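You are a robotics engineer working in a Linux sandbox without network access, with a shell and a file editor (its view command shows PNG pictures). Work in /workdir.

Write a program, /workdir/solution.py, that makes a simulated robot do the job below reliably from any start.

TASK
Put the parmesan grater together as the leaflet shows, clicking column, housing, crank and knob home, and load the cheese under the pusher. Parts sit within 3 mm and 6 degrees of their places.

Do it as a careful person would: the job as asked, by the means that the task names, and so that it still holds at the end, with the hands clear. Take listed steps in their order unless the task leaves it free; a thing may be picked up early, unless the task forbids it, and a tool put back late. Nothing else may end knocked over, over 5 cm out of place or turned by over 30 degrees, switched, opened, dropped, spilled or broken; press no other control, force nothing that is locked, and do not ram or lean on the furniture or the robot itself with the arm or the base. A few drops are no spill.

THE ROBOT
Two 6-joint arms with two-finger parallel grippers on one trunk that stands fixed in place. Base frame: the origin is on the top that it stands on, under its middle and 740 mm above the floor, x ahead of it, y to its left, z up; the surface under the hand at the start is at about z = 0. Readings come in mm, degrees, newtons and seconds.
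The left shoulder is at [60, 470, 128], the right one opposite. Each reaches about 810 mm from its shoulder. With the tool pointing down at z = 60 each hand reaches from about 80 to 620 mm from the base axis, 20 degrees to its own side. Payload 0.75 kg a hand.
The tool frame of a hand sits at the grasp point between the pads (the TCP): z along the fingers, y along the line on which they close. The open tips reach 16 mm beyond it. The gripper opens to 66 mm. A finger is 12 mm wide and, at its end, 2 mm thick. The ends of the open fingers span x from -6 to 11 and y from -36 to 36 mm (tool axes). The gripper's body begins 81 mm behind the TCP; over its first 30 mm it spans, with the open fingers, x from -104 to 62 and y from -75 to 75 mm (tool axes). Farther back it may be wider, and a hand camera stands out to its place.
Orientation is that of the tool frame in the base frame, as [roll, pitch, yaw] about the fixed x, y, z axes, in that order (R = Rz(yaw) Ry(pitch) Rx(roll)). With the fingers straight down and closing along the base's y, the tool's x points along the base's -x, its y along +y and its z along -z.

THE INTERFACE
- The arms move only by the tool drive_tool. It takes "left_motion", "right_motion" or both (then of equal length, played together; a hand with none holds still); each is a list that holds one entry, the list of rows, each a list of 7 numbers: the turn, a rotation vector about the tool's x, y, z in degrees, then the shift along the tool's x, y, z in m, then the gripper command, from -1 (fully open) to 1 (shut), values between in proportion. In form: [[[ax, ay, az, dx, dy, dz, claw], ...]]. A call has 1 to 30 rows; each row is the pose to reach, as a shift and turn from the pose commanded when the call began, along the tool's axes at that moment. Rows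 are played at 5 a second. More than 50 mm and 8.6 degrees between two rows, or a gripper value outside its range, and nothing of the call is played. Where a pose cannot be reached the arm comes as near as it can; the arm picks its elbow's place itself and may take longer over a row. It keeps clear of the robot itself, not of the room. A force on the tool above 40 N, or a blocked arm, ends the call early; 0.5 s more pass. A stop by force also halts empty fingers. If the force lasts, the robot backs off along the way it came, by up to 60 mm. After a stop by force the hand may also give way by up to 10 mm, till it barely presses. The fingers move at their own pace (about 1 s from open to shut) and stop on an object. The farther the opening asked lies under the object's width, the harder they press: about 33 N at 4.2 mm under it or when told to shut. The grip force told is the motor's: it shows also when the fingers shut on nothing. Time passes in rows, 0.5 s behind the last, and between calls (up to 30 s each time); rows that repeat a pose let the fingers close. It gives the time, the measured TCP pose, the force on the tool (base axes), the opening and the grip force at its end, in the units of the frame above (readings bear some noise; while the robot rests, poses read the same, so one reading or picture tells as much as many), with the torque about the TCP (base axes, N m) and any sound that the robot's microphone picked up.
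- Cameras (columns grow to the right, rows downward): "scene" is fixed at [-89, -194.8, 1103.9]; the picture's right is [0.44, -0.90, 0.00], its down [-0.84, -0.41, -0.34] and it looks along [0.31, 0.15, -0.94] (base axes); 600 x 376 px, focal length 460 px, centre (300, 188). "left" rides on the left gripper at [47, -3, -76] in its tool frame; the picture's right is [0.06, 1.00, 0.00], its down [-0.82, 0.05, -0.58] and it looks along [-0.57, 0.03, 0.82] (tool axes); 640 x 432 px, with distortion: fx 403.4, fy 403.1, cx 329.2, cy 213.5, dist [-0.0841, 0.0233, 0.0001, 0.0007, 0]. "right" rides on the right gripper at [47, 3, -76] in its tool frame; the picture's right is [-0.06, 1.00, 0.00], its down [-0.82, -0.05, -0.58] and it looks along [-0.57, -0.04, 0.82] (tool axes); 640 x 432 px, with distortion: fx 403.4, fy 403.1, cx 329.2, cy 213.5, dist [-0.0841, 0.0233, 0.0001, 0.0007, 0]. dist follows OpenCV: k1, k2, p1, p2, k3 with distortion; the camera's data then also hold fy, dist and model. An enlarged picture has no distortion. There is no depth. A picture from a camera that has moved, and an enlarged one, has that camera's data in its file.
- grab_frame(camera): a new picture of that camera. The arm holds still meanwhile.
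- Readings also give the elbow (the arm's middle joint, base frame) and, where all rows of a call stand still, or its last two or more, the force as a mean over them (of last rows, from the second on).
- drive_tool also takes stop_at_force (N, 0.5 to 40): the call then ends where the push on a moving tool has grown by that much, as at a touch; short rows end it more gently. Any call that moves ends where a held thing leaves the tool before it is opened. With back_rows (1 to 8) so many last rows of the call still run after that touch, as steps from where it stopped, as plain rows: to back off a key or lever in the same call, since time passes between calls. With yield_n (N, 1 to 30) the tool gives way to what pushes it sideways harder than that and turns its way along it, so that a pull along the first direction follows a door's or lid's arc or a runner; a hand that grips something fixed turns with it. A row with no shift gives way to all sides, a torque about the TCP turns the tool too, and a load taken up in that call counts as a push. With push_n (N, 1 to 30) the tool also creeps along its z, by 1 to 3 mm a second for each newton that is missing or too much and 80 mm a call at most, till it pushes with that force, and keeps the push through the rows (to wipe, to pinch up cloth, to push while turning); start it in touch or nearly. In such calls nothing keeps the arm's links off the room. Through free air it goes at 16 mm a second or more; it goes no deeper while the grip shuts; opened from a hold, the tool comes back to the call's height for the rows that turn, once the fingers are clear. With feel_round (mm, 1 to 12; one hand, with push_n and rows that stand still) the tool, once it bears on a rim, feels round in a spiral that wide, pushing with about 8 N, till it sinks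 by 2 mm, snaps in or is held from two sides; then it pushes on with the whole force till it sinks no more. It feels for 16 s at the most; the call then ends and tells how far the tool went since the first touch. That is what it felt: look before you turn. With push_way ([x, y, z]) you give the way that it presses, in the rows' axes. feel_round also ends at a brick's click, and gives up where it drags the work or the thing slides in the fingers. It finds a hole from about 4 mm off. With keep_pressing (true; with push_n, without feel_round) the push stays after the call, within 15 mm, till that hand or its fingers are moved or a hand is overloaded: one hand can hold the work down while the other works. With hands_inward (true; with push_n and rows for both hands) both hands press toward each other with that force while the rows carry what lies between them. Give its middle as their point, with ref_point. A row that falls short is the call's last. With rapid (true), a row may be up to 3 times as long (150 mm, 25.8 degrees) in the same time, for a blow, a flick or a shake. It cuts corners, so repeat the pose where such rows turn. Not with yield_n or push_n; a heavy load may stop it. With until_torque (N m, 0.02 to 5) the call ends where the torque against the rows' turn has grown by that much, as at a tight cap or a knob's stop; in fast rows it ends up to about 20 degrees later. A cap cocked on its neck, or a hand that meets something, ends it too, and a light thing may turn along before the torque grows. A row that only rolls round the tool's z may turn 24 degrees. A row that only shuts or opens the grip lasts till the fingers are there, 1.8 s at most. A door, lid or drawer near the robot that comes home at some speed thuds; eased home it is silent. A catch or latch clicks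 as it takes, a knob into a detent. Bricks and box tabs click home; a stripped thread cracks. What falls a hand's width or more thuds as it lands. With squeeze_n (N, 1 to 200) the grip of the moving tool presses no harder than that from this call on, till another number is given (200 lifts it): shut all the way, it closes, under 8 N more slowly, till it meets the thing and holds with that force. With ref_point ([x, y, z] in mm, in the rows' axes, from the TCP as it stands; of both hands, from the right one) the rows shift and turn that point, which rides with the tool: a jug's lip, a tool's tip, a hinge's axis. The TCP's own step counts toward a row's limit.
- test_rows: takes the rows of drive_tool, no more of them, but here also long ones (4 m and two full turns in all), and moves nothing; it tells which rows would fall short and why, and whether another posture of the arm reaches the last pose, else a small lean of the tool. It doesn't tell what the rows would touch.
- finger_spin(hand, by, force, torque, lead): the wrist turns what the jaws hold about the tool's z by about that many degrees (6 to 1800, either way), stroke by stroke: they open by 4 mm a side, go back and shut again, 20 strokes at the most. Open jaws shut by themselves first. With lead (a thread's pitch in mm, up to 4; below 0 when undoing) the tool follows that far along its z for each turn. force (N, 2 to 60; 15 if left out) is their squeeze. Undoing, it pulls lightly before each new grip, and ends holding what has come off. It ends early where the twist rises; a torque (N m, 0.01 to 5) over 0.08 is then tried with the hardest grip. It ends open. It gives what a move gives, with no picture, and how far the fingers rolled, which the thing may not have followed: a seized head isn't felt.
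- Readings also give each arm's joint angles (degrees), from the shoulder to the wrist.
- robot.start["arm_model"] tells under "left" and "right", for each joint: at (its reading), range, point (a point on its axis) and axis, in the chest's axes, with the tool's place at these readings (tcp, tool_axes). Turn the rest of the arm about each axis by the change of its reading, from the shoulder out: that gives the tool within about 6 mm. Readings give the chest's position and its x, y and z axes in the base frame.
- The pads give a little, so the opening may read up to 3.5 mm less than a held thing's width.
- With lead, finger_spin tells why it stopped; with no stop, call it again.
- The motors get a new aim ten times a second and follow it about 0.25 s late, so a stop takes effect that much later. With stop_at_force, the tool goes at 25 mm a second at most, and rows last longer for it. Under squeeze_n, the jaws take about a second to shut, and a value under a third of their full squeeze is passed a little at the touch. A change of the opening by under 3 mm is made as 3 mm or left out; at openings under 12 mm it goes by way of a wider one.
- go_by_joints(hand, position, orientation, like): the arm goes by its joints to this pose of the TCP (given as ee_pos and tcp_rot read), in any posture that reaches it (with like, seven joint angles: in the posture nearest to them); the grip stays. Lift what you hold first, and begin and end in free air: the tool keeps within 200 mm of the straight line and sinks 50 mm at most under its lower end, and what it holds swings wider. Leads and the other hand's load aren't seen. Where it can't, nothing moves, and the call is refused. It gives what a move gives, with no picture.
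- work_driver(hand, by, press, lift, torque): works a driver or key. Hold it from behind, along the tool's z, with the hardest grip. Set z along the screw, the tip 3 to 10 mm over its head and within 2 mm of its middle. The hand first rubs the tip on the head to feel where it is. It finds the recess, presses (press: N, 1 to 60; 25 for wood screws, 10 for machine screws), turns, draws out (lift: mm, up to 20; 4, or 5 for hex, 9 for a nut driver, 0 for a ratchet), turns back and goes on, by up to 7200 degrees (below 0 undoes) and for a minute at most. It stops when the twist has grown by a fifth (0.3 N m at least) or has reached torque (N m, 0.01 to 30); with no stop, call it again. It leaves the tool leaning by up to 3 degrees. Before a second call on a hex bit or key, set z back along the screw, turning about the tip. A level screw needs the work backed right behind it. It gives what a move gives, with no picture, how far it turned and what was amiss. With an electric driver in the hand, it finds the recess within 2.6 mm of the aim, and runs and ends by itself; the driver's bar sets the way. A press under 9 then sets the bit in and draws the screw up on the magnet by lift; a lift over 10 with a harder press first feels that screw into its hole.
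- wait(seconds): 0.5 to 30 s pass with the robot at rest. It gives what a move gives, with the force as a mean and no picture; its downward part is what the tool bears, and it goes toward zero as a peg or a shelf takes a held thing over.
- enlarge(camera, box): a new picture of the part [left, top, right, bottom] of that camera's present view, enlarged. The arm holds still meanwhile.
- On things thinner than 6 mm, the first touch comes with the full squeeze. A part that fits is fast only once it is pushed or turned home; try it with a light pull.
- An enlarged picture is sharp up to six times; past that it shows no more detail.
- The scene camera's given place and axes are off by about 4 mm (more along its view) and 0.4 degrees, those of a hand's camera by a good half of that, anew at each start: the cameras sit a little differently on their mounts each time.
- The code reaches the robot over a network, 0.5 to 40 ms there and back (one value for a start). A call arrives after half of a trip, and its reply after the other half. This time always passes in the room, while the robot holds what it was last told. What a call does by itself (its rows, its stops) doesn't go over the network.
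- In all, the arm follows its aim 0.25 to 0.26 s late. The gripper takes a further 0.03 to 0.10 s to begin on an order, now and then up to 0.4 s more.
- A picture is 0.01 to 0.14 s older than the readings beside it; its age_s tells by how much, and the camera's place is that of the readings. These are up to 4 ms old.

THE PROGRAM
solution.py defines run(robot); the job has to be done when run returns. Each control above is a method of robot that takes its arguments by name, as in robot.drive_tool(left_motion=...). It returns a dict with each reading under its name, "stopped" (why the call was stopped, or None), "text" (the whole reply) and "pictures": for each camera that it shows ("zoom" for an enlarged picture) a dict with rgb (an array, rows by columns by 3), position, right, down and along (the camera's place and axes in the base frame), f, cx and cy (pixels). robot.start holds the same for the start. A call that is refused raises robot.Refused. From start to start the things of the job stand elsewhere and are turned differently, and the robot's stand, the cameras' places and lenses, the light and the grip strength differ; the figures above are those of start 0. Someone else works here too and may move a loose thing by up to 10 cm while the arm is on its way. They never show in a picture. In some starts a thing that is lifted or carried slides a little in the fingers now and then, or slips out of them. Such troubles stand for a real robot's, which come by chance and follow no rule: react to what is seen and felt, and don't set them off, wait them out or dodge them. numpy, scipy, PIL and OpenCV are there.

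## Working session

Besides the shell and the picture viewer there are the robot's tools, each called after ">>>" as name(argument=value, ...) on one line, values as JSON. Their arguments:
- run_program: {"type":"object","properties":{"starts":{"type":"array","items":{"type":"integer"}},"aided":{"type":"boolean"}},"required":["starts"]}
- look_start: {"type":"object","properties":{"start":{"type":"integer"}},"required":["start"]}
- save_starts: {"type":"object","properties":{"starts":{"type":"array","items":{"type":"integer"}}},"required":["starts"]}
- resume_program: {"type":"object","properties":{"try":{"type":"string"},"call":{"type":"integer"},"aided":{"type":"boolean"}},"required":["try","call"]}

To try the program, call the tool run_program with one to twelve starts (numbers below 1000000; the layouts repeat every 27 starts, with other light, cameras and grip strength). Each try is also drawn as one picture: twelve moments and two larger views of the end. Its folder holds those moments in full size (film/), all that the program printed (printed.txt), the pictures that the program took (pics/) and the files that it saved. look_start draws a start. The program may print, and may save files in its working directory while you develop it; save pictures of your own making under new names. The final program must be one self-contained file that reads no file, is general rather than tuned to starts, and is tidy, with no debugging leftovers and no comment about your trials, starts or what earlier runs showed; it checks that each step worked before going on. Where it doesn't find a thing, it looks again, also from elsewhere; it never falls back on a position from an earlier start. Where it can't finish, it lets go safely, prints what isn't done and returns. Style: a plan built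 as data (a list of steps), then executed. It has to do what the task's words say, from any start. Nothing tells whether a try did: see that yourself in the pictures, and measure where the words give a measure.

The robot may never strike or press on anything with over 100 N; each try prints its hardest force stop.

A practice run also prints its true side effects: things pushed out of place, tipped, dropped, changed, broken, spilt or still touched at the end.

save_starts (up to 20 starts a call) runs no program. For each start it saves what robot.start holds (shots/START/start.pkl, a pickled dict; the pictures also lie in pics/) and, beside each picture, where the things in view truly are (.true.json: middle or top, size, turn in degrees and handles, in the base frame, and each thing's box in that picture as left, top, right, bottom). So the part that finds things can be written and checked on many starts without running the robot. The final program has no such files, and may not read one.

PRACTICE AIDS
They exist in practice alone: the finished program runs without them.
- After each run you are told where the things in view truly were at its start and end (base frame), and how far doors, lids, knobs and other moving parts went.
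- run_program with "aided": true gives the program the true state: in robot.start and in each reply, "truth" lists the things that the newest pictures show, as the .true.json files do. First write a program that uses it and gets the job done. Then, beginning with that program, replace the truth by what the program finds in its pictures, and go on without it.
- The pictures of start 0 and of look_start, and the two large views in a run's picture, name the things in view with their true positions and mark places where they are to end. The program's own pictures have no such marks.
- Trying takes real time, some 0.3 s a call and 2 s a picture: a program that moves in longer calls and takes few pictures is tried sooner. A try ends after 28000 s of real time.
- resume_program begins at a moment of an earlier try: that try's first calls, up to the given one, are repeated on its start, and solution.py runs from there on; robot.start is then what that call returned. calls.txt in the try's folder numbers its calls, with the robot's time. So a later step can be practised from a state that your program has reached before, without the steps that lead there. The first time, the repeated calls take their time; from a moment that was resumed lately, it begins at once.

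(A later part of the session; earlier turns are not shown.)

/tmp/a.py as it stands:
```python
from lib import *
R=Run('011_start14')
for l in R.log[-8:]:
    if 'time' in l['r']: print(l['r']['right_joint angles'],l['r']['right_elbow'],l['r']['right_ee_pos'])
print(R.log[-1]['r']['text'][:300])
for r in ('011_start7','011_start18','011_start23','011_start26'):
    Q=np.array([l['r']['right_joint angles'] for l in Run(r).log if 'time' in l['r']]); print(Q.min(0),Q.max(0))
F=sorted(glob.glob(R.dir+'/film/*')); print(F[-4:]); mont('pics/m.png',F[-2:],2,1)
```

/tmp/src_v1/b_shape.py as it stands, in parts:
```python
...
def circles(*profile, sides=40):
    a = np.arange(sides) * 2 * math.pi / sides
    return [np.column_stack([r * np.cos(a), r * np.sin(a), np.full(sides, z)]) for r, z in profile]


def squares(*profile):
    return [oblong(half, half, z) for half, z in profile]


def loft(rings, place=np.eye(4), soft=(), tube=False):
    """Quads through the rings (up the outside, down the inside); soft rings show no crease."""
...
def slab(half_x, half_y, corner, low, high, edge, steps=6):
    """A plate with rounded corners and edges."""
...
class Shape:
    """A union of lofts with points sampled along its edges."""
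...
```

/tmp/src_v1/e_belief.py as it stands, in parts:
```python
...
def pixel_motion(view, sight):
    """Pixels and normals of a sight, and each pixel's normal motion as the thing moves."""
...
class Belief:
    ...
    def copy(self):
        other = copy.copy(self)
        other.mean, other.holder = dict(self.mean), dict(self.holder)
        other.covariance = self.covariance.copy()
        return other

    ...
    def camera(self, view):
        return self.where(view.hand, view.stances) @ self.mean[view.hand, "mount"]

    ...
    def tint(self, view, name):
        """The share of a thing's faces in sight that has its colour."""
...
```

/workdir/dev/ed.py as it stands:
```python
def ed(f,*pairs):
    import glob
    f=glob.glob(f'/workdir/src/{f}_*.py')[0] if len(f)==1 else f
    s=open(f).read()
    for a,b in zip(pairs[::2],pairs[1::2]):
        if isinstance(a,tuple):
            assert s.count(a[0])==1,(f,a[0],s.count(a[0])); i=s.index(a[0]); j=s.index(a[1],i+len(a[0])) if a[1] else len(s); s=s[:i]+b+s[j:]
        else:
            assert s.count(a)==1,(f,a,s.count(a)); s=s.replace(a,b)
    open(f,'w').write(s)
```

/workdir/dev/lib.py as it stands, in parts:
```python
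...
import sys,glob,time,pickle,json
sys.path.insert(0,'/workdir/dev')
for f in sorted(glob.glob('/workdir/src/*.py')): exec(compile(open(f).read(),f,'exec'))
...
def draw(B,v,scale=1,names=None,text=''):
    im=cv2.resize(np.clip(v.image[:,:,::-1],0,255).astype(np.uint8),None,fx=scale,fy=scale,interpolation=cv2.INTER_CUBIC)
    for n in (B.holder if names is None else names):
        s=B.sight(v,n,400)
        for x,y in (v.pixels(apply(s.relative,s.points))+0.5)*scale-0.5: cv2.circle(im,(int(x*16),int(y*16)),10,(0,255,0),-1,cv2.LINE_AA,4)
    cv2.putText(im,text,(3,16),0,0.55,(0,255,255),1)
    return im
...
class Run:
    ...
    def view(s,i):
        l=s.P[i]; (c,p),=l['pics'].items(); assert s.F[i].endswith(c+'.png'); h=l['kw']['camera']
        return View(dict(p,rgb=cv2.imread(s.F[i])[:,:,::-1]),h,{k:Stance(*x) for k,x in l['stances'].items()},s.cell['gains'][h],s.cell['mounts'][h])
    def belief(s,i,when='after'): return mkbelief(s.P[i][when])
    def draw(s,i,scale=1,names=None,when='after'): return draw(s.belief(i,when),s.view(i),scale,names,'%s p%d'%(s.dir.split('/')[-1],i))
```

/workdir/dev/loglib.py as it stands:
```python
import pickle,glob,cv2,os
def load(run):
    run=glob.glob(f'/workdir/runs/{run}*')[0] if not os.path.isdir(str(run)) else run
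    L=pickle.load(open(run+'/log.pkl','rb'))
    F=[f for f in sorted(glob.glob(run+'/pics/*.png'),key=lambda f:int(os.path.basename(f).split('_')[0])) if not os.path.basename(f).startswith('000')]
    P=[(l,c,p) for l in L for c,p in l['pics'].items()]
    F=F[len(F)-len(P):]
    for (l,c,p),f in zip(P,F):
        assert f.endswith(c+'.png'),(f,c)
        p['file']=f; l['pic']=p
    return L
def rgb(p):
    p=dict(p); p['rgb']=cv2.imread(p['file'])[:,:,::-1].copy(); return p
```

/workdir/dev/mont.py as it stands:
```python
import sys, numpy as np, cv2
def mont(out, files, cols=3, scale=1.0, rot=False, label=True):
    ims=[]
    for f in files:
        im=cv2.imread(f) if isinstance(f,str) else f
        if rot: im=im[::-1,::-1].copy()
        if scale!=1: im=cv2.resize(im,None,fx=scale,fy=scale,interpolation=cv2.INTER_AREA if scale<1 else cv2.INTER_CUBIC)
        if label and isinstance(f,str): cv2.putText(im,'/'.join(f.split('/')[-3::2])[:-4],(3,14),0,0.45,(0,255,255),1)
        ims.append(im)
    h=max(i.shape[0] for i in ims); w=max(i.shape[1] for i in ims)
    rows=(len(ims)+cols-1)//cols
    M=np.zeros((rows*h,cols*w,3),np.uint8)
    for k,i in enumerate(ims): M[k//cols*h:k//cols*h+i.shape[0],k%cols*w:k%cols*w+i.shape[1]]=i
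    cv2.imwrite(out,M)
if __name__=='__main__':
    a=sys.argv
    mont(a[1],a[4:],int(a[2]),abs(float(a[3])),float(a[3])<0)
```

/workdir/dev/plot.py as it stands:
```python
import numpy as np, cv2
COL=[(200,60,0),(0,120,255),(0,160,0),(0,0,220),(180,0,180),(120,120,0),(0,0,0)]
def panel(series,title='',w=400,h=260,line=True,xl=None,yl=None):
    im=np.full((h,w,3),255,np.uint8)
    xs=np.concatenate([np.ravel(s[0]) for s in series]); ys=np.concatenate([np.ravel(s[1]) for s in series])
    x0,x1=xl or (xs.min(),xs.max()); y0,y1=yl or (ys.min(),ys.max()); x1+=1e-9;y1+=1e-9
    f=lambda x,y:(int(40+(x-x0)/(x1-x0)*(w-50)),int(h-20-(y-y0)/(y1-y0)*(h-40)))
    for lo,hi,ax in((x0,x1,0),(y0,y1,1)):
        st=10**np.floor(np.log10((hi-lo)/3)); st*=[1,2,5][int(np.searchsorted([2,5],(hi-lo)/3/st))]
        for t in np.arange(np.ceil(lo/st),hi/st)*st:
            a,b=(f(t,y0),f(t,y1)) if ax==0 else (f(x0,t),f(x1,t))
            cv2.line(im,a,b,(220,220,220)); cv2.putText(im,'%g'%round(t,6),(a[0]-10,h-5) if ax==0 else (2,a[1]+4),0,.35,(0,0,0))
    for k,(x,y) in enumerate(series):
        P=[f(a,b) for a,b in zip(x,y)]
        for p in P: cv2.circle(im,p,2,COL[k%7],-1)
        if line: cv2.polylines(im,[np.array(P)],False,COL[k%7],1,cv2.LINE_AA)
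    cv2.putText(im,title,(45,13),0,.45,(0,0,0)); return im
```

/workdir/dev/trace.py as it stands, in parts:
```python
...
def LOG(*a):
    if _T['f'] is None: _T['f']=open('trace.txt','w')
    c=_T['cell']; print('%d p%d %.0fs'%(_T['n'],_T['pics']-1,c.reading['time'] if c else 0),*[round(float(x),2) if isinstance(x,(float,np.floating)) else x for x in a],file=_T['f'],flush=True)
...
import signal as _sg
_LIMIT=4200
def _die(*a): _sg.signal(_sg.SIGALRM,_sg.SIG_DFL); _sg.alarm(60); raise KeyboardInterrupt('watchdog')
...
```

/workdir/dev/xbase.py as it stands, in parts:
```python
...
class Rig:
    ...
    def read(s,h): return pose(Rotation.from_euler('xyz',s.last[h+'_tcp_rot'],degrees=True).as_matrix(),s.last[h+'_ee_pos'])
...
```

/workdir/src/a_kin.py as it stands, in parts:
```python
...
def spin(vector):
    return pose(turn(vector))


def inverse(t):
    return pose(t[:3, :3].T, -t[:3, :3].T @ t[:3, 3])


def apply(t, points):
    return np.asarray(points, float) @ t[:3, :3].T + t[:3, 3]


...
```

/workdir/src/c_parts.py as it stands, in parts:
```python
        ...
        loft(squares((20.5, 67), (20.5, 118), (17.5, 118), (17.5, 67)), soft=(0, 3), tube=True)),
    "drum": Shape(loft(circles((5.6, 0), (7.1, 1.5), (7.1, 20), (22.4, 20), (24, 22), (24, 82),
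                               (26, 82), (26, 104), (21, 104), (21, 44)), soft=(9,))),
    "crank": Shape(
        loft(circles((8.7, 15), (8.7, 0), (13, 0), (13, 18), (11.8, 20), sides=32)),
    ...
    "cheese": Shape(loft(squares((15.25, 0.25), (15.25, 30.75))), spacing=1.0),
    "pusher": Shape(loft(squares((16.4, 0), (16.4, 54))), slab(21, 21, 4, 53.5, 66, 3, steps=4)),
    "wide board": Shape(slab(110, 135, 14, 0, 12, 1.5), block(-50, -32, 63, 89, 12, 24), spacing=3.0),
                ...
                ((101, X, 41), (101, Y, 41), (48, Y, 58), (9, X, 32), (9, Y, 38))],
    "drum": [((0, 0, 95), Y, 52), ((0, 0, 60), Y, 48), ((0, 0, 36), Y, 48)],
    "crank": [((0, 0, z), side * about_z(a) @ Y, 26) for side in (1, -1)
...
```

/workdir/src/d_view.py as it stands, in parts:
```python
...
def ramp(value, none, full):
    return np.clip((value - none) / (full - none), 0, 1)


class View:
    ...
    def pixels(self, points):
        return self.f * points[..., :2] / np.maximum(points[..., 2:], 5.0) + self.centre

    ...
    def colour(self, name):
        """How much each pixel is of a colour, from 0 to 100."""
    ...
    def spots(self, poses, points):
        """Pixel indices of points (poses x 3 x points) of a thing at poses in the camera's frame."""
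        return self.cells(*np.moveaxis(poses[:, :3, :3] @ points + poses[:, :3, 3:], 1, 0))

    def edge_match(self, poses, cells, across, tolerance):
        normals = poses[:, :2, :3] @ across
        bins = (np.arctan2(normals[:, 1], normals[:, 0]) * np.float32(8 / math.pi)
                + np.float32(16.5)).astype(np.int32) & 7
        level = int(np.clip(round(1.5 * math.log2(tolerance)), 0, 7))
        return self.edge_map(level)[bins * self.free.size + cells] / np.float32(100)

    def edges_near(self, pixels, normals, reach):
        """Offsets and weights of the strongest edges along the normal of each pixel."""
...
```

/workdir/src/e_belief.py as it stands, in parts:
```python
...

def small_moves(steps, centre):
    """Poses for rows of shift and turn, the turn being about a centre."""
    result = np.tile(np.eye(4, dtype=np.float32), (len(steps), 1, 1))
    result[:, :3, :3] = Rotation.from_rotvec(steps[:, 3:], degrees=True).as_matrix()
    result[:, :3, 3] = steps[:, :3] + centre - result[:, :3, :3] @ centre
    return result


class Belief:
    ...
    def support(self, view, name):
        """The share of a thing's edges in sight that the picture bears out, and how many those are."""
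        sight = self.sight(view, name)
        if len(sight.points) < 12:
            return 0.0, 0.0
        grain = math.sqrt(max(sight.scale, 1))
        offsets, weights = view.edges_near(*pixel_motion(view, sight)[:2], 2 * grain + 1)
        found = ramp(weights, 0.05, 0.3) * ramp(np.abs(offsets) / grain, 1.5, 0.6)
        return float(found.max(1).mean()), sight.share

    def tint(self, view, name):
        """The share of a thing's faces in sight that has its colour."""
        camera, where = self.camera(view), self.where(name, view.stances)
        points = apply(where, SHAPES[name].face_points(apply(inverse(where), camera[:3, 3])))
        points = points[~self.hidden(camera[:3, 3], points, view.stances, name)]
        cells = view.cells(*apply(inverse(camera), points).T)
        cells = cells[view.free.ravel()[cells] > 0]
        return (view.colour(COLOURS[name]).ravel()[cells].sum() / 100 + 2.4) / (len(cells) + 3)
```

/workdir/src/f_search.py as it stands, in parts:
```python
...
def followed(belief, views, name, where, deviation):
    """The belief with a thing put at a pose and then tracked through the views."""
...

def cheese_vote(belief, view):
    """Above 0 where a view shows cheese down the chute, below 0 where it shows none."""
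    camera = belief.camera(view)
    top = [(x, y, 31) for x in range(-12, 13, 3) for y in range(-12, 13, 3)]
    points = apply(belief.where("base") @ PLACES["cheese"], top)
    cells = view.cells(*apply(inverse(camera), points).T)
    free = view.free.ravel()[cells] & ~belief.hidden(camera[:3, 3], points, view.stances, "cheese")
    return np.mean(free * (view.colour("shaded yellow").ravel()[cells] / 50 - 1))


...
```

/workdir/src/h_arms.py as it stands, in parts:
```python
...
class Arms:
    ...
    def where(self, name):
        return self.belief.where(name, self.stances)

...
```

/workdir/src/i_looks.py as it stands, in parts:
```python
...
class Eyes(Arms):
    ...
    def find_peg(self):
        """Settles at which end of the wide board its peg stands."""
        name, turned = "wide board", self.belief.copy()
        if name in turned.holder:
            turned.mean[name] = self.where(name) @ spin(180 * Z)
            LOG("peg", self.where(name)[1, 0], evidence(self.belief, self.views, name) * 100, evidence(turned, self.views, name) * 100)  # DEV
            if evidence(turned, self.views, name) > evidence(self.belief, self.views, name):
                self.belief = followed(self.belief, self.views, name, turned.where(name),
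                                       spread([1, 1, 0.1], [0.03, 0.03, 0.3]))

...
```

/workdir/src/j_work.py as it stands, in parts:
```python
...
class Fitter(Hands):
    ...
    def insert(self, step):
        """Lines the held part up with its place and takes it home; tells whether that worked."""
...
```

```bash
cd /workdir; sed -n 62,185p src/h_arms.py; cat dev/a.py; cat dev/dims.py; ls runs | tail -30; df -h . | tail -1
```

```text
        self.stances = dict(self.stances)
        for hand, earlier in self.stances.items():
            now = Stance(self.read_joints(hand), reply[hand + "_opening"], next(self.serial))
            self.belief.add_play(now.play, earlier.play, play_kept(now.q, earlier.q))
            self.stances[hand] = now
        moments = [self.stances] + [view.stances for view in self.views]
        needed = {stance.play for moment in moments for stance in moment.values()}
        for key in [key for key in self.belief.mean if isinstance(key, int) and key not in needed]:
            self.belief.drop(key)

    def where(self, name):
        return self.belief.where(name, self.stances)

    def held(self, hand):
        return next((name for name, holder in self.belief.holder.items() if holder == hand), None)

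    def loose(self):
        return [name for name, holder in self.belief.holder.items()
                if name not in LANDMARKS and not holder]

    def room(self, hand):
        berths = dict.fromkeys(self.belief.holder, 0)
        return Room(self.belief, self.stances, hand, self.clutter, berths, self.permits)

    def rooms(self, part, lifted=False, absent=None):
        """Each arm's room, the other being parked, to take a part or to put it somewhere."""
        parked = {hand: stance._replace(q=PARKED) for hand, stance in self.stances.items()}
        berths = {name: (10 if lifted else 2) * (name in self.loose() and name != part)
                  for name in self.belief.holder if name != absent and not (lifted and name == part)}
        permits = (lambda hand, qs: False) if lifted else self.permits
        return {hand: Room(self.belief, parked, hand, self.clutter, berths, permits) for hand in SIDE}

    def joints(self, hand, tool):
        """The joint readings near the present ones that truly bring the tool to a pose."""
        now, _, play = self.stances[hand]
        errors = self.belief.mean[hand, "offsets"] + self.belief.mean[play]
        for q in postures(hand, inverse(self.belief.stand(hand)) @ tool, -8):
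            q = q - errors
            if np.abs(q - now).max() < 80 and np.all((q > JOINT_LOW) & (q < JOINT_HIGH)):
                return q
        raise Mishap(f"the {hand} arm does not reach")

    def rows(self, hand, commands, opening):
        """Joint commands as a motion for the robot."""
        back, rows, last = inverse(tool_pose(hand, self.aim[hand])), [], np.zeros(3)
        for q in commands:
            step = back @ tool_pose(hand, q)
            short = turn_vector(step)
            last = min(short, short - 360 * unit(short), key=lambda way, last=last: norm(way - last))
            rows.append(np.r_[last, step[:3, 3] / 1000, 1 - 2 * opening / OPEN].tolist())
        return {hand + "_motion": [rows]}

    def permits(self, hand, qs):
        """Asks the robot whether it would take these postures, with a little to spare."""
        qs = [q - sag(hand, q) + [0, 0.5, 0.8, 0, 0, 0] for q in qs]
        way = np.linspace(self.aim[hand], qs[-1], 13)[1:]
        try:
            text = self.robot.test_rows(**self.rows(hand, [*way, *qs[::-1]], OPEN))["text"]
        except self.robot.Refused:
            return False
        short = re.search(r"short: row ([\d, ]+)", text)
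        return not short or int(short[1].split(",")[-1]) <= len(way)

    def anchor(self, hand):
        """Commands the present posture outright, so that later rows have a known beginning."""
        q = self.stances[hand].q - sag(hand, self.stances[hand].q)
        tool = tool_pose(hand, q)
        try:
            self.note(self.robot.go_by_joints(
                hand=hand, position=tool[:3, 3].tolist(), like=np.insert(q, 2, 0).tolist(),
                orientation=Rotation.from_matrix(tool[:3, :3]).as_euler("xyz", True).tolist()))
        except self.robot.Refused:
            return
        self.adrift.discard(hand)
        self.commanded({hand: q})

    def commanded(self, aims):
        """Notes where a call has left the commands; after a stop they are the readings."""
        stopped = self.reading["stopped"]
        for hand, aim in aims.items():
            self.aim[hand] = self.stances[hand].q if stopped else aim
        if stopped:
            self.adrift.update(aims)
            raise Mishap(stopped)

    def drive(self, commands, **options):
        """Plays rows of joint commands, given for one hand or for both."""
        for first in range(0, max(map(len, commands.values())), 30):
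            for hand, qs in commands.items():
                options.update(self.rows(hand, qs[first:first + 30], self.jaws[hand]))
            try:
                self.note(self.robot.drive_tool(**options))
            except self.robot.Refused as refusal:
                self.adrift.update(commands)
                raise Mishap(f"a move was refused: {refusal}") from None
            self.commanded({hand: qs[:first + 30][-1] for hand, qs in commands.items()})

    def command(self, hand, q, step):
        """The command that brings the joints to q when they come by this step."""
        down, up = self.lag[hand]
        return q - sag(hand, q) + (up + down + (up - down) * np.tanh(step / 0.04)) / 2

    def follow(self, hand, path, speed):
        """Goes through postures, easing in and out, at up to so many mm a row."""
        path = np.array([self.stances[hand].q, *path])
        ends = np.cumsum([0] + [joint_travel(a, b) + 1e-6 for a, b in zip(path, path[1:])])
        self.lag[hand] = LAG + (self.lag[hand] - LAG) * play_kept(path[0], path[-1])
        self.push[hand] = np.zeros(6)
        for count in range(max(1, int(ends[-1] / speed / 3)), 200):
            share = np.linspace(0, 1, count + 1)
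            share -= 0.5 * np.sin(2 * math.pi * share) / (2 * math.pi)
            qs = np.column_stack([np.interp(share * ends[-1], ends, joint) for joint in path.T])
            commands = [self.command(hand, q, q - before) for before, q in zip(qs, qs[1:])]
            steps, rows = ([gap(a, b) for a, b in itertools.pairwise(tool_pose(hand, q) for q in line)]
                           for line in (qs, [self.aim[hand], *commands]))
            if max(steps)[0] < speed and np.all(np.max(rows, 0) < [49, 8.4]):
                return self.drive({hand: commands})
        self.adrift.add(hand)
        raise Mishap(f"the {hand} arm is too far from its command")

    def travel(self, hand, goal, path=None):
        """Goes to a posture, round whatever is in the way."""
        if hand in self.adrift:
            self.anchor(hand)
from lib import *
def LOG(*a): pass
def worker(R,state=None):
    w=Fitter.__new__(Fitter); w.belief=mkbelief(R.cell['belief']); w.clutter=R.cell['clutter']; w.permits=lambda h,qs:crowding(h,qs[0])>105; w.park=lambda h:0
    w.stances={h:Stance(PARKED,66,x[2]) for h,x in R.cell['stances'].items()}; return w
if __name__=='__main__':
  for st in (7,18,23,26):
    R=Run(f'011_start{st}'); w=worker(R); out=[]
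    if st==23: w.belief.mean['housing']=w.belief.mean['housing']@spin(180*Z)
    for step in PLAN:
        t=time.time(); h,p,o=w.choose(step)
        out.append('%s %s %.1f %s %.0fs'%(step.part,f"{h.hand} {o}",h.cost,'REGRIP %.1f %.1f %s'%(p.cost,p.hold.cost,p.tool[:3,3].round()) if p else '',time.time()-t))
        w.belief.put(step.part,PLACES[step.part],spread(1,1),'base')
    print(st,len(w.clutter),'|'.join(out))
from lib import *
exec(open('/workdir/src/b_shape.py').read().replace("self.tangents =","self.dev=(i,share); self.tangents ="))
BUILD={
'housing':lambda P:[
  loft([oblong(12.5,15.5,17),oblong(12.5,15.5,0),oblong(P('fx',16),P('fy',19),0),oblong(P('fx'),P('fy'),27)],soft=(3,)),
  loft(circles((P('r',29),P('x0',-34)),(P('r'),P('x1',34)),(P('rh',8.5),P('x1')),(P('rh'),P('xw',30)),(P('ri',25.5),P('xw')),(P('ri'),P('x0'))),shift(0,0,P('az',48))@spin(90*Y),soft=(4,),tube=True),
  loft(squares((P('co',20.5),67),(P('co'),118),(P('ci',17.5),118),(P('ci'),67)),shift(P('cx',0),0,0),soft=(0,3),tube=True)],
'base':lambda P:[slab(115,P('hy',60),P('c',31),P('z0',1),18,P('e',3),steps=4),
  loft(circles((P('ro',36.5),18),(P('ro'),P('rz',23)),(P('ri',34),P('rz')),(P('ri'),18)),shift(P('rx',-44.2),0,0),tube=True),
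  loft([oblong(P('ox',21),P('oy',25),18),oblong(P('ox'),P('oy'),P('sz',38.2)),oblong(P('ix',17),P('iy',21),P('sz')),oblong(P('ix'),P('iy'),18)],shift(P('sx',42.4),0,0),tube=True)],
'bowl':lambda P:[loft(circles((P('r0',31),0),(P('r1',32.5),8),(P('r15',39),17),(P('r2',44),26),(P('r25',46.5),36),(48,46),(P('r3',47.5),47),(P('r4',45.5),47),(41.3,27),(P('r6',27),P('z6',4.7)),sides=48),soft=(1,2,3,4,5,6,8))],
'column':lambda P:[loft([oblong(P('hx',15),P('hy',19),0),oblong(P('hx'),P('hy'),P('z1',66)),oblong(P('tx',11),P('ty',14),P('z1')),oblong(P('tx'),P('ty'),P('z2',80)),oblong(P('ux',9),P('uy',12),82)])],
'drum':lambda P:[loft(circles((P('r0',5.6),0),(P('rs',7.1),P('z0',1.5)),(P('rs'),P('z1',20)),(P('r1',22.4),P('z1')),(P('r',24),P('z2',22)),(P('r'),P('z3',82)),(P('rc',26),P('z3')),(P('rc'),104),(P('ri',21),104),(P('ri'),44)),soft=(9,))],
'crank':lambda P:[loft(circles((P('ri',8),15),(P('ri'),0),(13,0),(13,P('z1',18)),(P('r2',11.8),P('z2',20)),sides=32)),
  loft(circles((P('rb',9),P('b0',0)),(P('rb'),P('zb',8.8)),(P('rp',5),P('zb')),(P('rp'),P('zp',25)),(P('rq',3.5),P('zq',27)),sides=24),shift(62,0,0)),block(9,58,-P('aw',7.5),P('aw'),P('a0',0),P('az',8.3))],
'knob':lambda P:[loft(circles((P('ri',6.5),18),(P('ri'),0),(P('r0',11.5),0),(P('r1',11.3),18),(P('r2',12.2),23.6),(P('r3',11.5),30),(P('r4',8),33),sides=32),soft=(3,4,5))],
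'hopper':lambda P:[loft(squares((P('so',24.5),0),(P('so'),P('sz',16)),(P('no',21.3),P('sz')),(30,P('top',32)),(P('ti',26.5),P('top')),(P('ni',17.6),P('nz',16)),(P('ni'),P('lz',14)),(P('si',22),P('lz')),(P('si'),0)),tube=True)],
'pusher':lambda P:[loft(squares((P('h',16.4),0),(P('h'),54))),slab(P('c',21),P('c'),P('cr',4),P('z1',53.5),66,P('e',3),steps=4)],
'cheese':lambda P:[loft(squares((P('h',15.25),0.25),(P('h'),30.75)))],
}
class Par(dict):
    def __call__(s,k,d=None): return s.setdefault(k,d)
def refine(n,data,show=6,fixed=()):
    P=Par(); BUILD[n](P); P0=dict(P); keys=list(P); K=len(keys)
    for reach,sig in ((4,[1.5,1.2,1]),(3,[1.2,1,.9]),(3,[1,.8,.7]),(3,[.8,.6,.5]),(2,[.6,.5,.45])):
        S=SHAPES[n]=Shape(*BUILD[n](P),spacing=1.0); i,sh=S.dev; dV=[]
        for k in keys:
            e=np.concatenate([l[1] for l in BUILD[n](Par({**P,k:P[k]+.01}))]); dV.append((e[i,0]*sh+e[i,1]*(1-sh)-S.points)/.01)
        dV=np.stack(dV,2); look={p.tobytes():j for j,p in enumerate(S.points)}; rows=[]
        for v,b,_ in data:
            s=b.sight(v,n,900)
            if len(s.points)<10: rows.append(None); continue
            px,nr,mo=pixel_motion(v,s); g=math.sqrt(max(s.scale,1)); off,w=v.edges_near(px,nr,reach*g)
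            rows.append((np.hstack([mo,np.einsum('nj,njk->nk',mo[:,:3],dV[[look[p.tobytes()] for p in s.points]])])/g,off/g,w))
        xs=np.zeros((len(data),6)); xd=np.zeros(K)
        for s_ in sig:
            pr=np.array([1e6 if k in fixed else 1 for k in keys],float); H=np.diag(pr); r=pr*np.array([P0[k]-P[k] for k in keys]); back=[]; ok=[]
            for j,row in enumerate(rows):
                if row is None: continue
                J,off,w=row; e=off-(J@np.r_[xs[j],xd])[:,None]; o=w*np.exp(-.5*(e/s_)**2); o*=0.2/s_**2/(o.sum(1,keepdims=True)+.15)
                A=J.T*o.sum(1)@J; g=J.T@(o*off).sum(1); A[:6,:6]+=np.eye(6)*.1; Ai=np.linalg.inv(A[:6,:6])
                H+=A[6:,6:]-A[6:,:6]@Ai@A[:6,6:]; r+=g[6:]-A[6:,:6]@Ai@g[:6]; back.append((j,Ai,A[:6,6:],g[:6])); ok.append(((abs(e)<.8)&(w>.1)).any(1).mean())
            xd=np.linalg.solve(H,r)
            for j,Ai,C,g in back: xs[j]=Ai@(g-C@xd)
        for (v,b,_),x in zip(data,xs): b.mean[n]=b.mean[n]@pose(turn(x[3:]),x[:3])
        for k,d in zip(keys,xd): P[k]+=float(np.clip(d,-1.2,1.2))
    sd=np.sqrt(np.diag(np.linalg.inv(H)))
    print(n,len(data),'ok %.2f'%np.mean(ok),' '.join('%s %.2f(%g)±%.2f'%(k,P[k],P0[k],s) for k,s in zip(keys,sd)),flush=True)
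    ims=[]
    for j in thin(len(data),show):
        v,b,tag=data[j]; s=b.sight(v,n,900); px=v.pixels(apply(s.relative,s.points)); lo,hi=px.min(0)-8,px.max(0)+8; z=480/max(hi-lo)
        im=cv2.warpAffine(v.image[:,:,::-1],np.array([[z,0,-lo[0]*z],[0,z,-lo[1]*z]]),(480,480),flags=cv2.INTER_CUBIC); im=np.uint8(255*(im/255)**.75)
        for x,y in (px[::2]-lo)*z: cv2.circle(im,(int(x*16),int(y*16)),9,(0,255,0),-1,cv2.LINE_AA,4)
        cv2.putText(im,tag,(3,16),0,.5,(0,255,255),1); ims.append(im)
    return ims
def gather(n,runs,most=45):
    data=[]
    for r in runs:
        R=Run(r); tr=open(R.dir+'/trace.txt').read(); import re
        ps={int(p) for p in re.findall(r'track p(\d+) \w+ %s True'%n,tr)}
        for l in re.findall(r'find %s 0.[5-9]\d* \[([\d, ]+)\]'%n,tr):
            if l.count(',')<4: ps|=set(eval(l+','))
        data+=[(R,p) for p in sorted(ps)]
    out=[]
    for j in thin(len(data),most*2):
        R,p=data[j]; b=R.belief(p)
        if n not in b.holder: continue
        v=R.view(p)
        if 'housing' in b.holder and '012_start8' in R.dir: b.mean['housing']=b.mean['housing']@spin(180*Z)
        s=b.sight(v,n)
        if s.share>.3 and s.scale>1.2: out.append((v,b,'%s p%d'%(R.dir.split('/')[-1],p)))
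    return [out[j] for j in thin(len(out),most)]
if __name__=='__main__':
    View.gradients=lru_cache(60)(View.gradients.__wrapped__)
    runs=sum((sorted(glob.glob('/workdir/runs/'+a)) for a in sys.argv[3:]),[]); runs=[r for r in runs if os.path.exists(r+'/cell.pkl')]; ims=[]
    for n in sys.argv[1].split(','): ims+=refine(n,gather(n,runs),int(sys.argv[2]))
    if ims: mont('/workdir/pics/m.png',ims,4)
007_start5
007_start7
008_start0
008_start1
008_start2
009_start0
010_start0
011_start14
011_start18
011_start23
011_start26
011_start3
011_start7
012_start2
012_start8
013_start10
013_start12
013_start8
014_start0
015_start12
015_start2
015_start8
016_start1
016_start13
016_start14
016_start18
016_start23
016_start3
016_start5
016_start7
/dev/vda        252G  3.6G   78G   5% /
```

```bash
cd /workdir; cat src/b_shape.py src/d_view.py
```

```text
# ----------------------------------------------------------------------------------------------
# Shapes: solids lofted through rings, and the edges of them that an eye sees
# ----------------------------------------------------------------------------------------------
def oblong(half_x, half_y, z, corner=0.0, steps=6):
    """A level ring: a rectangle, with rounded corners if a radius is given."""
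    points = []
    for quarter, (sx, sy) in enumerate([(1, 1), (-1, 1), (-1, -1), (1, -1)]):
        for a in (quarter + np.linspace(0, 1, steps + 1 if corner else 1)) * math.pi / 2:
            points.append([sx * (half_x - corner) + corner * math.cos(a),
                           sy * (half_y - corner) + corner * math.sin(a), z])
    return np.array(points)


def circles(*profile, sides=40):
    a = np.arange(sides) * 2 * math.pi / sides
    return [np.column_stack([r * np.cos(a), r * np.sin(a), np.full(sides, z)]) for r, z in profile]


def squares(*profile):
    return [oblong(half, half, z) for half, z in profile]


def loft(rings, place=np.eye(4), soft=(), tube=False):
    """Quads through the rings (up the outside, down the inside); soft rings show no crease."""
    hard = [i not in soft for i in range(len(rings))]
    if not tube:
        rings = [0 * rings[0] + rings[0].mean(0), *rings, 0 * rings[-1] + rings[-1].mean(0)]
        hard = [False, *hard, False]
    v = apply(place, np.array(rings))
    beside, above = np.roll(v, -1, 1), np.roll(v, -1, 0)
    across = np.roll(above, -1, 1)
    normals = unit(np.cross(across - v, above - beside))
    bands, rims = (slice(None), slice(None)) if tube else (slice(0, -1), slice(1, -1))
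    quads = np.stack([v, beside, across, above], 2)[bands].reshape(-1, 4, 3)
    round_edges = np.stack([v, beside, normals, np.roll(normals, 1, 0)], 2)[rims]
    long_edges = np.stack([v, above, normals, np.roll(normals, 1, 1)], 2)[bands]
    hard = np.concatenate([np.repeat(hard[rims], v.shape[1]), np.ones(len(quads), bool)])
    return quads, np.concatenate([round_edges, long_edges]).reshape(-1, 4, 3), hard


def slab(half_x, half_y, corner, low, high, edge, steps=6):
    """A plate with rounded corners and edges."""
    arc = [(edge * (1 - math.sin(a)), edge * (1 - math.cos(a))) for a in np.radians([0, 30, 60, 90])]
    profile = [(inset, low + rise) for inset, rise in arc]
    profile += [(inset, high - rise) for inset, rise in arc[::-1]]
    return loft([oblong(half_x - inset, half_y - inset, z, corner - inset, steps)
                 for inset, z in profile], soft=range(8))


def block(x0, x1, y0, y1, z0, z1):
    return loft([oblong((x1 - x0) / 2, (y1 - y0) / 2, z) for z in (z0, z1)],
                shift((x0 + x1) / 2, (y0 + y1) / 2, 0))


def sphere_points(count):
    i = np.arange(count) + 0.5
    z, a = 1 - 2 * i / count, math.pi * (1 + 5 ** 0.5) * i
    return np.column_stack([np.sqrt(1 - z * z) * np.cos(a), np.sqrt(1 - z * z) * np.sin(a), z])


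def thin(count, most):
    """Indices of at most so many items, evenly spread."""
    return np.linspace(0, count - 1, min(count, most)).astype(int)


class Shape:
    """A union of lofts with points sampled along its edges."""

    DIRECTIONS = sphere_points(300).astype(np.float32)

    def __init__(self, *lofts, spacing=1.5):
        self.quads, edges, hard = (np.concatenate(item) for item in zip(*lofts))
        q = self.quads
        self.normals = unit(np.cross(q[:, 2] - q[:, 0], q[:, 3] - q[:, 1]))
        self.levels = np.sum(self.normals * q.mean(1), 1)
        self.corners = np.unique(q.reshape(-1, 3).round(3), axis=0)
        self.middle = (self.corners.min(0) + self.corners.max(0)) / 2
        self.radius = np.linalg.norm(self.corners - self.middle, axis=1).max()
        bend = np.sum(edges[:, 2] * edges[:, 3], 1)
        lengths = np.linalg.norm(edges[:, 1] - edges[:, 0], axis=1) * (bend < 0.99995)
        ends = np.cumsum(lengths)
        run = np.arange(spacing / 2, ends[-1], spacing)
        i = np.searchsorted(ends, run)
        share = ((ends[i] - run) / lengths[i])[:, None]
        self.points = edges[i, 0] * share + edges[i, 1] * (1 - share)
        self.tangents = unit(edges[i, 1] - edges[i, 0])
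        self.faces = edges[i, 2:]
        self.face_levels = np.einsum("nkj,nj->nk", self.faces, self.points)
        self.creased = hard[i] & (bend[i] < 0.88)

    def hides(self, eye, points, depth=0.15):
        """Which points lie behind this shape, seen from the eye (all in the shape's frame)."""
        hidden = np.zeros(len(points), bool)
        rays = points - eye
        near = np.linalg.norm(np.cross(unit(rays), self.middle - eye), axis=1) < self.radius
        if near.any():
            front = self.normals @ eye > self.levels
            q = (self.quads[front] - eye).astype(np.float32)
            walls, rays = np.cross(q, np.roll(q, -1, 1)), rays[near].astype(np.float32)
            behind = points[near] @ self.normals[front].T < self.levels[front] - depth
            for k in range(4):
                behind &= rays @ walls[:, k].T <= 0
            hidden[near] = behind.any(1)
        return hidden

    def edges(self, eye, most):
        """Visible edge points, their normals across the line of sight, and which are outline."""
        facing = self.faces @ eye > self.face_levels
        outline = facing[:, 0] != facing[:, 1]
        i = np.flatnonzero(outline | (self.creased & facing[:, 0]))
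        i = i[thin(len(i), most)]
        i = i[~self.hides(eye, self.points[i])]
        across = unit(np.cross(self.tangents[i], self.points[i] - eye))
        flip = np.where(np.sum(across * self.faces[i].sum(1), 1) < 0, -1.0, 1.0)
        return self.points[i], across * flip[:, None], outline[i]

    @lru_cache(maxsize=None)
    def skin(self, spacing):
        """Points all over the surface, about so far apart."""
        points = [self.points]
        for a, b, c, d in self.quads:
            u = np.linspace(0, 1, 2 + int(max(norm(b - a), norm(c - d)) / spacing))[:, None, None]
            v = np.linspace(0, 1, 2 + int(norm(d - a) / spacing))[:, None]
            points.append(((a + u * (b - a)) * (1 - v) + (d + u * (c - d)) * v).reshape(-1, 3))
        points = np.vstack(points)
        return points[np.unique(np.round(points / spacing), axis=0, return_index=True)[1]]

    @cached_property
    def spots(self):
        """Random points on the faces, and the faces' normals."""
        q, random = self.quads, np.random.default_rng(0)
        areas = np.linalg.norm(np.cross(q[:, 2] - q[:, 0], q[:, 3] - q[:, 1]), axis=1)
        i = random.choice(len(q), 400, p=areas / areas.sum())
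        return np.einsum("nk,nkj->nj", random.dirichlet([0.7] * 4, 400), q[i]), self.normals[i]

    def face_points(self, eye):
        points, normals = self.spots
        points = points[np.sum(unit(eye - points) * normals, 1) > 0.15]
        return points[~self.hides(eye, points)]

    @cached_property
    def templates(self):
        """For each direction of view: edge points, their normals, points on it and beside it."""
        result = []
        for direction in self.DIRECTIONS:
            eye = self.middle + (250 + self.radius) * direction
            points, across, outline = self.edges(eye, 130)
            beside = (points + 4 * across)[outline]
            beside = beside[~self.hides(eye, 3 * beside - 2 * eye)]
            result.append([group[np.linspace(0, len(group) - 1, 44).astype(int)].T for group in
                           (points, across, np.vstack([self.face_points(eye), points[:1]]), beside)])
        return np.array(result, np.float32)


# ----------------------------------------------------------------------------------------------
# Pictures: their edges and colours, and how well poses of a shape match them
# ----------------------------------------------------------------------------------------------
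# An arm at one moment: its joint readings, its opening and the key of its joints' play.
Stance = namedtuple("Stance", "q opening play")
TABLE_TINT = np.array([-0.12, 0.0, 0.06])


def camera_pose(picture):
    axes = np.column_stack([picture["right"], picture["down"], picture["along"]])
    return pose(Rotation.from_matrix(axes).as_matrix(), picture["position"])


def white_balance(picture):
    """Gains that give the table, the bluest thing in the picture, its known tint."""
    pixels = np.log(cv2.blur(np.float32(picture["rgb"]), (5, 5))[::4, ::4].reshape(-1, 3) + 1)
    pixels = pixels[pixels[:, 1] > math.log(50)]
    blue = pixels[:, 2] - pixels[:, 0]
    table = np.median((pixels - pixels[:, 1:2])[blue > np.percentile(blue, 95) - 0.1], axis=0)
    return np.exp(TABLE_TINT - table).astype(np.float32)


def ramp(value, none, full):
    return np.clip((value - none) / (full - none), 0, 1)


class View:
    """One picture of a hand's camera, freed of distortion."""

    def __init__(self, picture, hand, stances, gains, mount):
        self.hand, self.stances, self.f = hand, stances, picture["f"]
        self.centre = np.array([picture["cx"], picture["cy"]]) - 0.5
        self.image, self.gains = np.ascontiguousarray(picture["rgb"], np.uint8), gains
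        if picture.get("dist") is not None:
            lens, ideal = (np.array([[self.f, 0, self.centre[0]], [0, fy, self.centre[1]], [0, 0, 1]])
                           for fy in (picture["fy"], self.f))
            self.image = cv2.undistort(self.image, lens, np.array(picture["dist"]), None, ideal)
        self.free = np.zeros(self.image.shape[:2], np.uint8)
        self.free[4:-4, 4:-4] = 1
        for quad in gripper_shape(round(stances[hand].opening)).quads:
            if quad[:, 2].max() > -60:
                corners = np.int32(self.pixels(apply(inverse(mount), quad)))
                cv2.fillConvexPoly(self.free, cv2.convexHull(corners), 0)

    def pixels(self, points):
        return self.f * points[..., :2] / np.maximum(points[..., 2:], 5.0) + self.centre

    def cells(self, x, y, z):
        """Flat indices of the pixels of points in the camera's frame, kept within the picture."""
        rows, columns = self.free.shape
        scale = np.float32(self.f) / np.maximum(z, np.float32(0.01))
        u = np.clip(x * scale + np.float32(self.centre[0] + 0.5), 0, columns - 1).astype(np.int32)
        v = np.clip(y * scale + np.float32(self.centre[1] + 0.5), 0, rows - 1).astype(np.int32)
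        return v * columns + u

    @lru_cache(maxsize=14)
    def gradients(self):
        """The colour gradients in 64ths, and the size of those that the grain alone makes."""
        smooth = cv2.GaussianBlur(np.float32(self.image), (0, 0), 0.9)
        gx, gy = (np.int16(8 * cv2.Sobel(smooth, -1, *way)) for way in ((1, 0), (0, 1)))
        return gx, gy, max(0.4, float(np.median(np.linalg.norm(gx[::3, ::3], axis=2))) / 64)

    @lru_cache(maxsize=14)
    def edge_distances(self):
        """For eight directions, the distance to the nearest edge in quarter pixels."""
        gx, gy, grain = self.gradients()
        edge = np.nonzero(cv2.Canny(gx, gy, 64 * (0.7 + 1.3 * grain), 64 * (1.5 + 2 * grain),
                                    L2gradient=True))
        gx, gy = np.float32(gx[edge]), np.float32(gy[edge])
        angles = np.arctan2(2 * (gx * gy).sum(1), (gx * gx - gy * gy).sum(1))
        blank, result = np.ones_like(self.free), []
        for direction in np.arange(8) * math.pi / 4:
            blank[edge] = np.cos(angles - direction) < 0.75
            distance = np.minimum(cv2.distanceTransform(blank, cv2.DIST_L2, 3), 64)
            result.append(cv2.convertScaleAbs(distance, alpha=4))
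        return result

    @lru_cache(maxsize=14)
    def edge_map(self, level):
        """Nearness to an edge of each direction, less what clutter would give by chance."""
        width = 2 ** (level / 1.5)
        table = np.uint8(120 * np.exp(-np.arange(256) / 4 / (1.5 * width)))
        near = [cv2.LUT(distance, table) for distance in self.edge_distances()]
        size = (int(8 * width) + 9,) * 2
        return np.ravel([cv2.addWeighted(m, 1, cv2.blur(m, size), -0.7, 0, dtype=cv2.CV_8S)
                         for m in near])

    @lru_cache(maxsize=50)
    def colour(self, name):
        """How much each pixel is of a colour, from 0 to 100."""
        r, g, b = cv2.split(cv2.GaussianBlur(self.image * self.gains, (0, 0), 1.0) + 4)
        red, blue, light = np.log(r / g), np.log(b / g), np.maximum(np.maximum(r, g), b)
        table = ramp(blue - red, 0.04, 0.1) * ramp(blue, -0.06, -0.02) * ramp(light, 45, 60)
        if table.mean() > 0.02:
            light *= 150 / np.clip(np.percentile(light[table > 0][::16], 70), 100, 220)
        rules = {
            "table": lambda: table,
            "green": lambda: ramp(red, -0.1, -0.2) * ramp(blue, -0.1, -0.2),
            "red": lambda: ramp(red + blue, 0.1, 0.2) * ramp(red, 0.2, 0.3),
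            "wood": lambda: ramp(red, 0.17, 0.24) * ramp(red + blue, 0.15, 0.05) * ramp(light, 95, 125),
            "yellow": lambda: (ramp(red + 0.6 * blue, -0.06, -0.11) * ramp(red, -0.1, 0)
                               * ramp(light, 70, 100)),
            "shaded yellow": lambda: (ramp(blue, -0.28, -0.35) * ramp(red, 0.36, 0.28)
                                      * ramp(light, 30, 45)),
            "pale": lambda: ramp(red, 0.27, 0.2) * ramp(red, -0.06, -0.02) * ramp(light, 40, 60),
            "black": lambda: ramp(light, 85, 65) * ramp(red, 0.45, 0.3),
            "steel": lambda: ramp(red, 0.27, 0.2) * (1 - table)}
        return np.uint8(100 * rules[name]())

    def spots(self, poses, points):
        """Pixel indices of points (poses x 3 x points) of a thing at poses in the camera's frame."""
        return self.cells(*np.moveaxis(poses[:, :3, :3] @ points + poses[:, :3, 3:], 1, 0))

    def edge_match(self, poses, cells, across, tolerance):
        normals = poses[:, :2, :3] @ across
        bins = (np.arctan2(normals[:, 1], normals[:, 0]) * np.float32(8 / math.pi)
                + np.float32(16.5)).astype(np.int32) & 7
        level = int(np.clip(round(1.5 * math.log2(tolerance)), 0, 7))
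        return self.edge_map(level)[bins * self.free.size + cells] / np.float32(100)

    def edges_near(self, pixels, normals, reach):
        """Offsets and weights of the strongest edges along the normal of each pixel."""
        steps = np.arange(-int(reach) - 1, int(reach) + 2)
        grid = np.float32(pixels[:, None] + steps[:, None] * normals[:, None])
        gx, gy, grain = self.gradients()
        gx, gy = (cv2.remap(g, grid, None, cv2.INTER_LINEAR) / 64 for g in (gx, gy))
        nx, ny = normals[:, 0, None, None], normals[:, 1, None, None]
        across = np.linalg.norm(gx * nx + gy * ny, axis=2)
        along = np.linalg.norm(gx * ny - gy * nx, axis=2)[:, 1:-1]
        before, here, after = across[:, :-2], across[:, 1:-1], across[:, 2:]
        strength = np.maximum(here - 2 * along - 1.2 * grain, 0)
        strength *= (here > before) & (here >= after)
        offsets = steps[1:-1] + np.clip(
            0.5 * (before - after) / np.minimum(before - 2 * here + after, -1e-6), -1, 1)
        best = np.argsort(-strength, 1)[:, :3]
        strength = np.take_along_axis(strength, best, 1)
        return np.take_along_axis(offsets, best, 1), strength / (strength + 2.5)
```

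```bash
cd /workdir; cat > /tmp/e.py <<'EOF'
import sys; sys.path.insert(0,'/workdir/dev')
from ed import ed
ed('e',
'''def small_moves(steps, centre):''','''def borne_out(view, sight):
    """For each point of a sight, how far the picture has an edge there (0 to 1)."""
    grain = math.sqrt(max(sight.scale, 1))
    offsets, weights = view.edges_near(*pixel_motion(view, sight)[:2], 2 * grain + 1)
    return (ramp(weights, 0.05, 0.3) * ramp(np.abs(offsets) / grain, 1.5, 0.6)).max(1)


def small_moves(steps, centre):''',
('''        grain = math.sqrt(max(sight.scale, 1))
        offsets, weights = view.edges_near(*pixel''','''    def tint('''),'''        return float(borne_out(view, sight).mean()), sight.share

''')
ed('f','''def cheese_vote(belief, view):''','''def peg_vote(belief, view):
    """Above 0 where a view shows the wide board's peg as believed, below 0 where it shows none."""
    sight = belief.sight(view, "wide board", 2000)
    peg = sight.points[:, 2] > 13
    return float(np.sum(borne_out(view, sight)[peg] - 0.3)) if peg.any() else 0.0


def cheese_vote(belief, view):''')
ed('i',('''            LOG("peg",''','''                self.belief = followed(self.belief, self.views, name, turned'''),
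'''            LOG("peg", self.where(name)[1, 0], sum(peg_vote(self.belief, v) for v in self.views), sum(peg_vote(turned, v) for v in self.views))  # DEV
            if sum(peg_vote(turned, view) - peg_vote(self.belief, view) for view in self.views) > 0:
''')
ed('c',('''    "drum": Shape(''','''    "crank": Shape('''),'''    "drum": Shape(loft(circles((5.8, 0), (7.8, 2.5), (7.8, 20), (22.4, 20), (24, 22), (24, 82.4),
                               (26.7, 82.4), (26.7, 104), (21.3, 104), (21.3, 44)), soft=(9,))),
''','''loft(squares((16.4, 0), (16.4, 54))), slab(21, 21, 4, 53.5, 66, 3, steps=4)''','''loft(squares((16.5, 0), (16.5, 53))), slab(21, 21, 4.5, 52.3, 66, 3.8, steps=4)''',
'((0, 0, 95), Y, 52)','((0, 0, 95), Y, 53)')
EOF
python /tmp/e.py
cat > dev/peg.py <<'EOF'
from lib import *
import re
ims=[]
for r in sorted(glob.glob('/workdir/runs/01[56]_*')):
    R=Run(r); tr=open(r+'/trace.txt').read()
    ps=eval(re.search(r'find wide board \S+ (\[.*?\])',tr)[1])
    B=R.belief(ps[-1]); T=B.copy(); T.mean['wide board']=B.where('wide board')@spin(180*Z)
    V=[R.view(p) for p in ps]
    a=[peg_vote(B,v) for v in V]; b=[peg_vote(T,v) for v in V]
    print(r[-11:],B.where('wide board')[1,0].round(2),round(sum(a),1),round(sum(b),1),flush=True)
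    good,x=(B,a) if B.where('wide board')[1,0]<0 else (T,b)
    v=V[int(np.argmax(np.abs(x)))]; im=draw(good,v,3,['wide board']); c=v.pixels(apply(inverse(good.camera(v))@good.where('wide board'),np.array([-41,76,18.])))*3
    ims.append(cv2.getRectSubPix(im,(330,330),(float(c[0]),float(c[1]))))
mont('/workdir/pics/m.png',ims,4)
EOF
rm -f pics/m.png; cd dev; timeout 500 python peg.py
```

```text
015_start12 1.0 -48.9 -12.5
/015_start2 1.0 -48.8 -5.3
/015_start8 1.0 -40.4 -22.1
/016_start1 -1.0 16.0 -44.0
016_start13 1.0 -41.0 -20.8
016_start14 1.0 -49.8 -3.1
016_start18 -1.0 -22.9 -56.1
016_start23 1.0 -35.4 22.7
/016_start3 -1.0 5.4 -41.5
/016_start5 -1.0 -48.8 -59.5
/016_start7 1.0 -23.2 -30.9
```

View /workdir/pics/m.png

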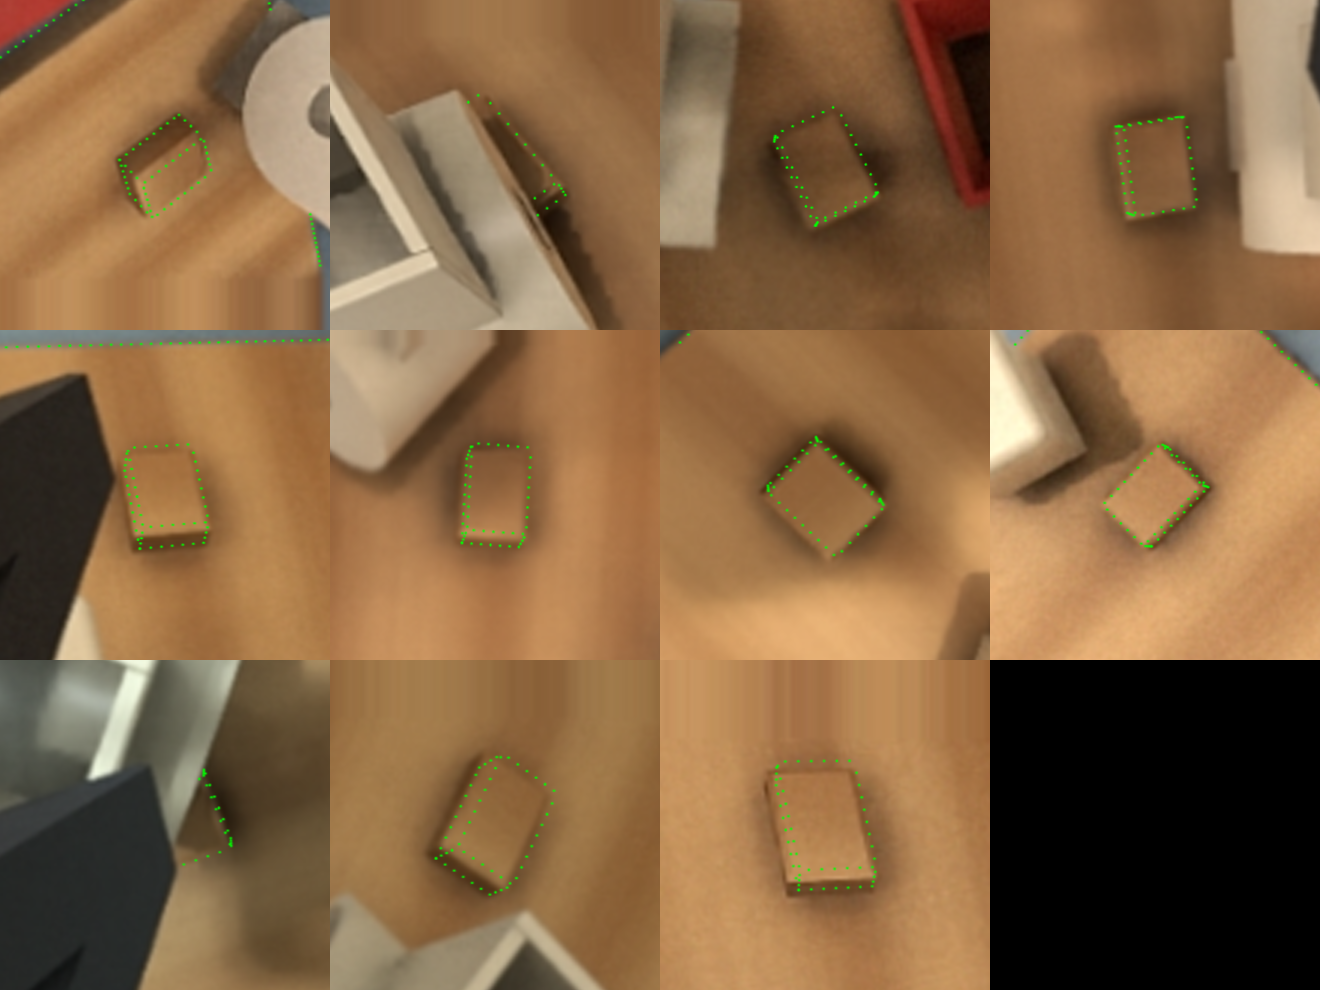

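```bash
cd /workdir; cat > /tmp/e.py <<'EOF'
import sys; sys.path.insert(0,'/workdir/dev')
from ed import ed
ed('e',('''def borne_out(view, sight):''','''def small_moves('''),'',
'''        return float(borne_out(view, sight).mean()), sight.share
''','''        grain = math.sqrt(max(sight.scale, 1))
        offsets, weights = view.edges_near(*pixel_motion(view, sight)[:2], 2 * grain + 1)
        found = ramp(weights, 0.05, 0.3) * ramp(np.abs(offsets) / grain, 1.5, 0.6)
        return float(found.max(1).mean()), sight.share
''')
ed('f',('''def peg_vote(belief, view):''','''def cheese_vote('''),'''def peg_vote(belief, view):
    """How much of the wide board's peg a view shows where it is believed to be."""
    sight = belief.sight(view, "wide board", 2000)
    peg, poses = sight.points[:, 2] > 13, sight.relative[None]
    cells = view.spots(poses, sight.points[peg].T)
    foreign = np.max([view.colour(name) for name in ("pale", "red", "black")], 0)
    on_wood = cv2.dilate(foreign, np.ones((7, 7))).ravel()[cells] < 90
    return float(np.sum(view.edge_match(poses, cells, sight.across[peg].T, 2) * on_wood))


''')
EOF
python /tmp/e.py; cd dev; timeout 500 python peg.py
```

```text
015_start12 1.0 9.3 159.3
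/015_start2 1.0 2.9 20.7
/015_start8 1.0 7.1 69.8
/016_start1 -1.0 104.2 12.0
016_start13 1.0 11.6 151.9
016_start14 1.0 5.6 129.7
016_start18 -1.0 126.4 14.3
016_start23 1.0 1.3 104.5
/016_start3 -1.0 40.8 17.6
/016_start5 -1.0 126.3 2.3
/016_start7 1.0 12.5 123.0
```

```bash
cd /workdir; sed -i 's/_LIMIT=4200/_LIMIT=5400/' dev/trace.py; cat src/*.py dev/trace.py > solution.py; python -c "import ast;ast.parse(open('solution.py').read())"; python -m pyflakes solution.py 2>&1 | head
```

```text
python3.13: No module named pyflakes
```

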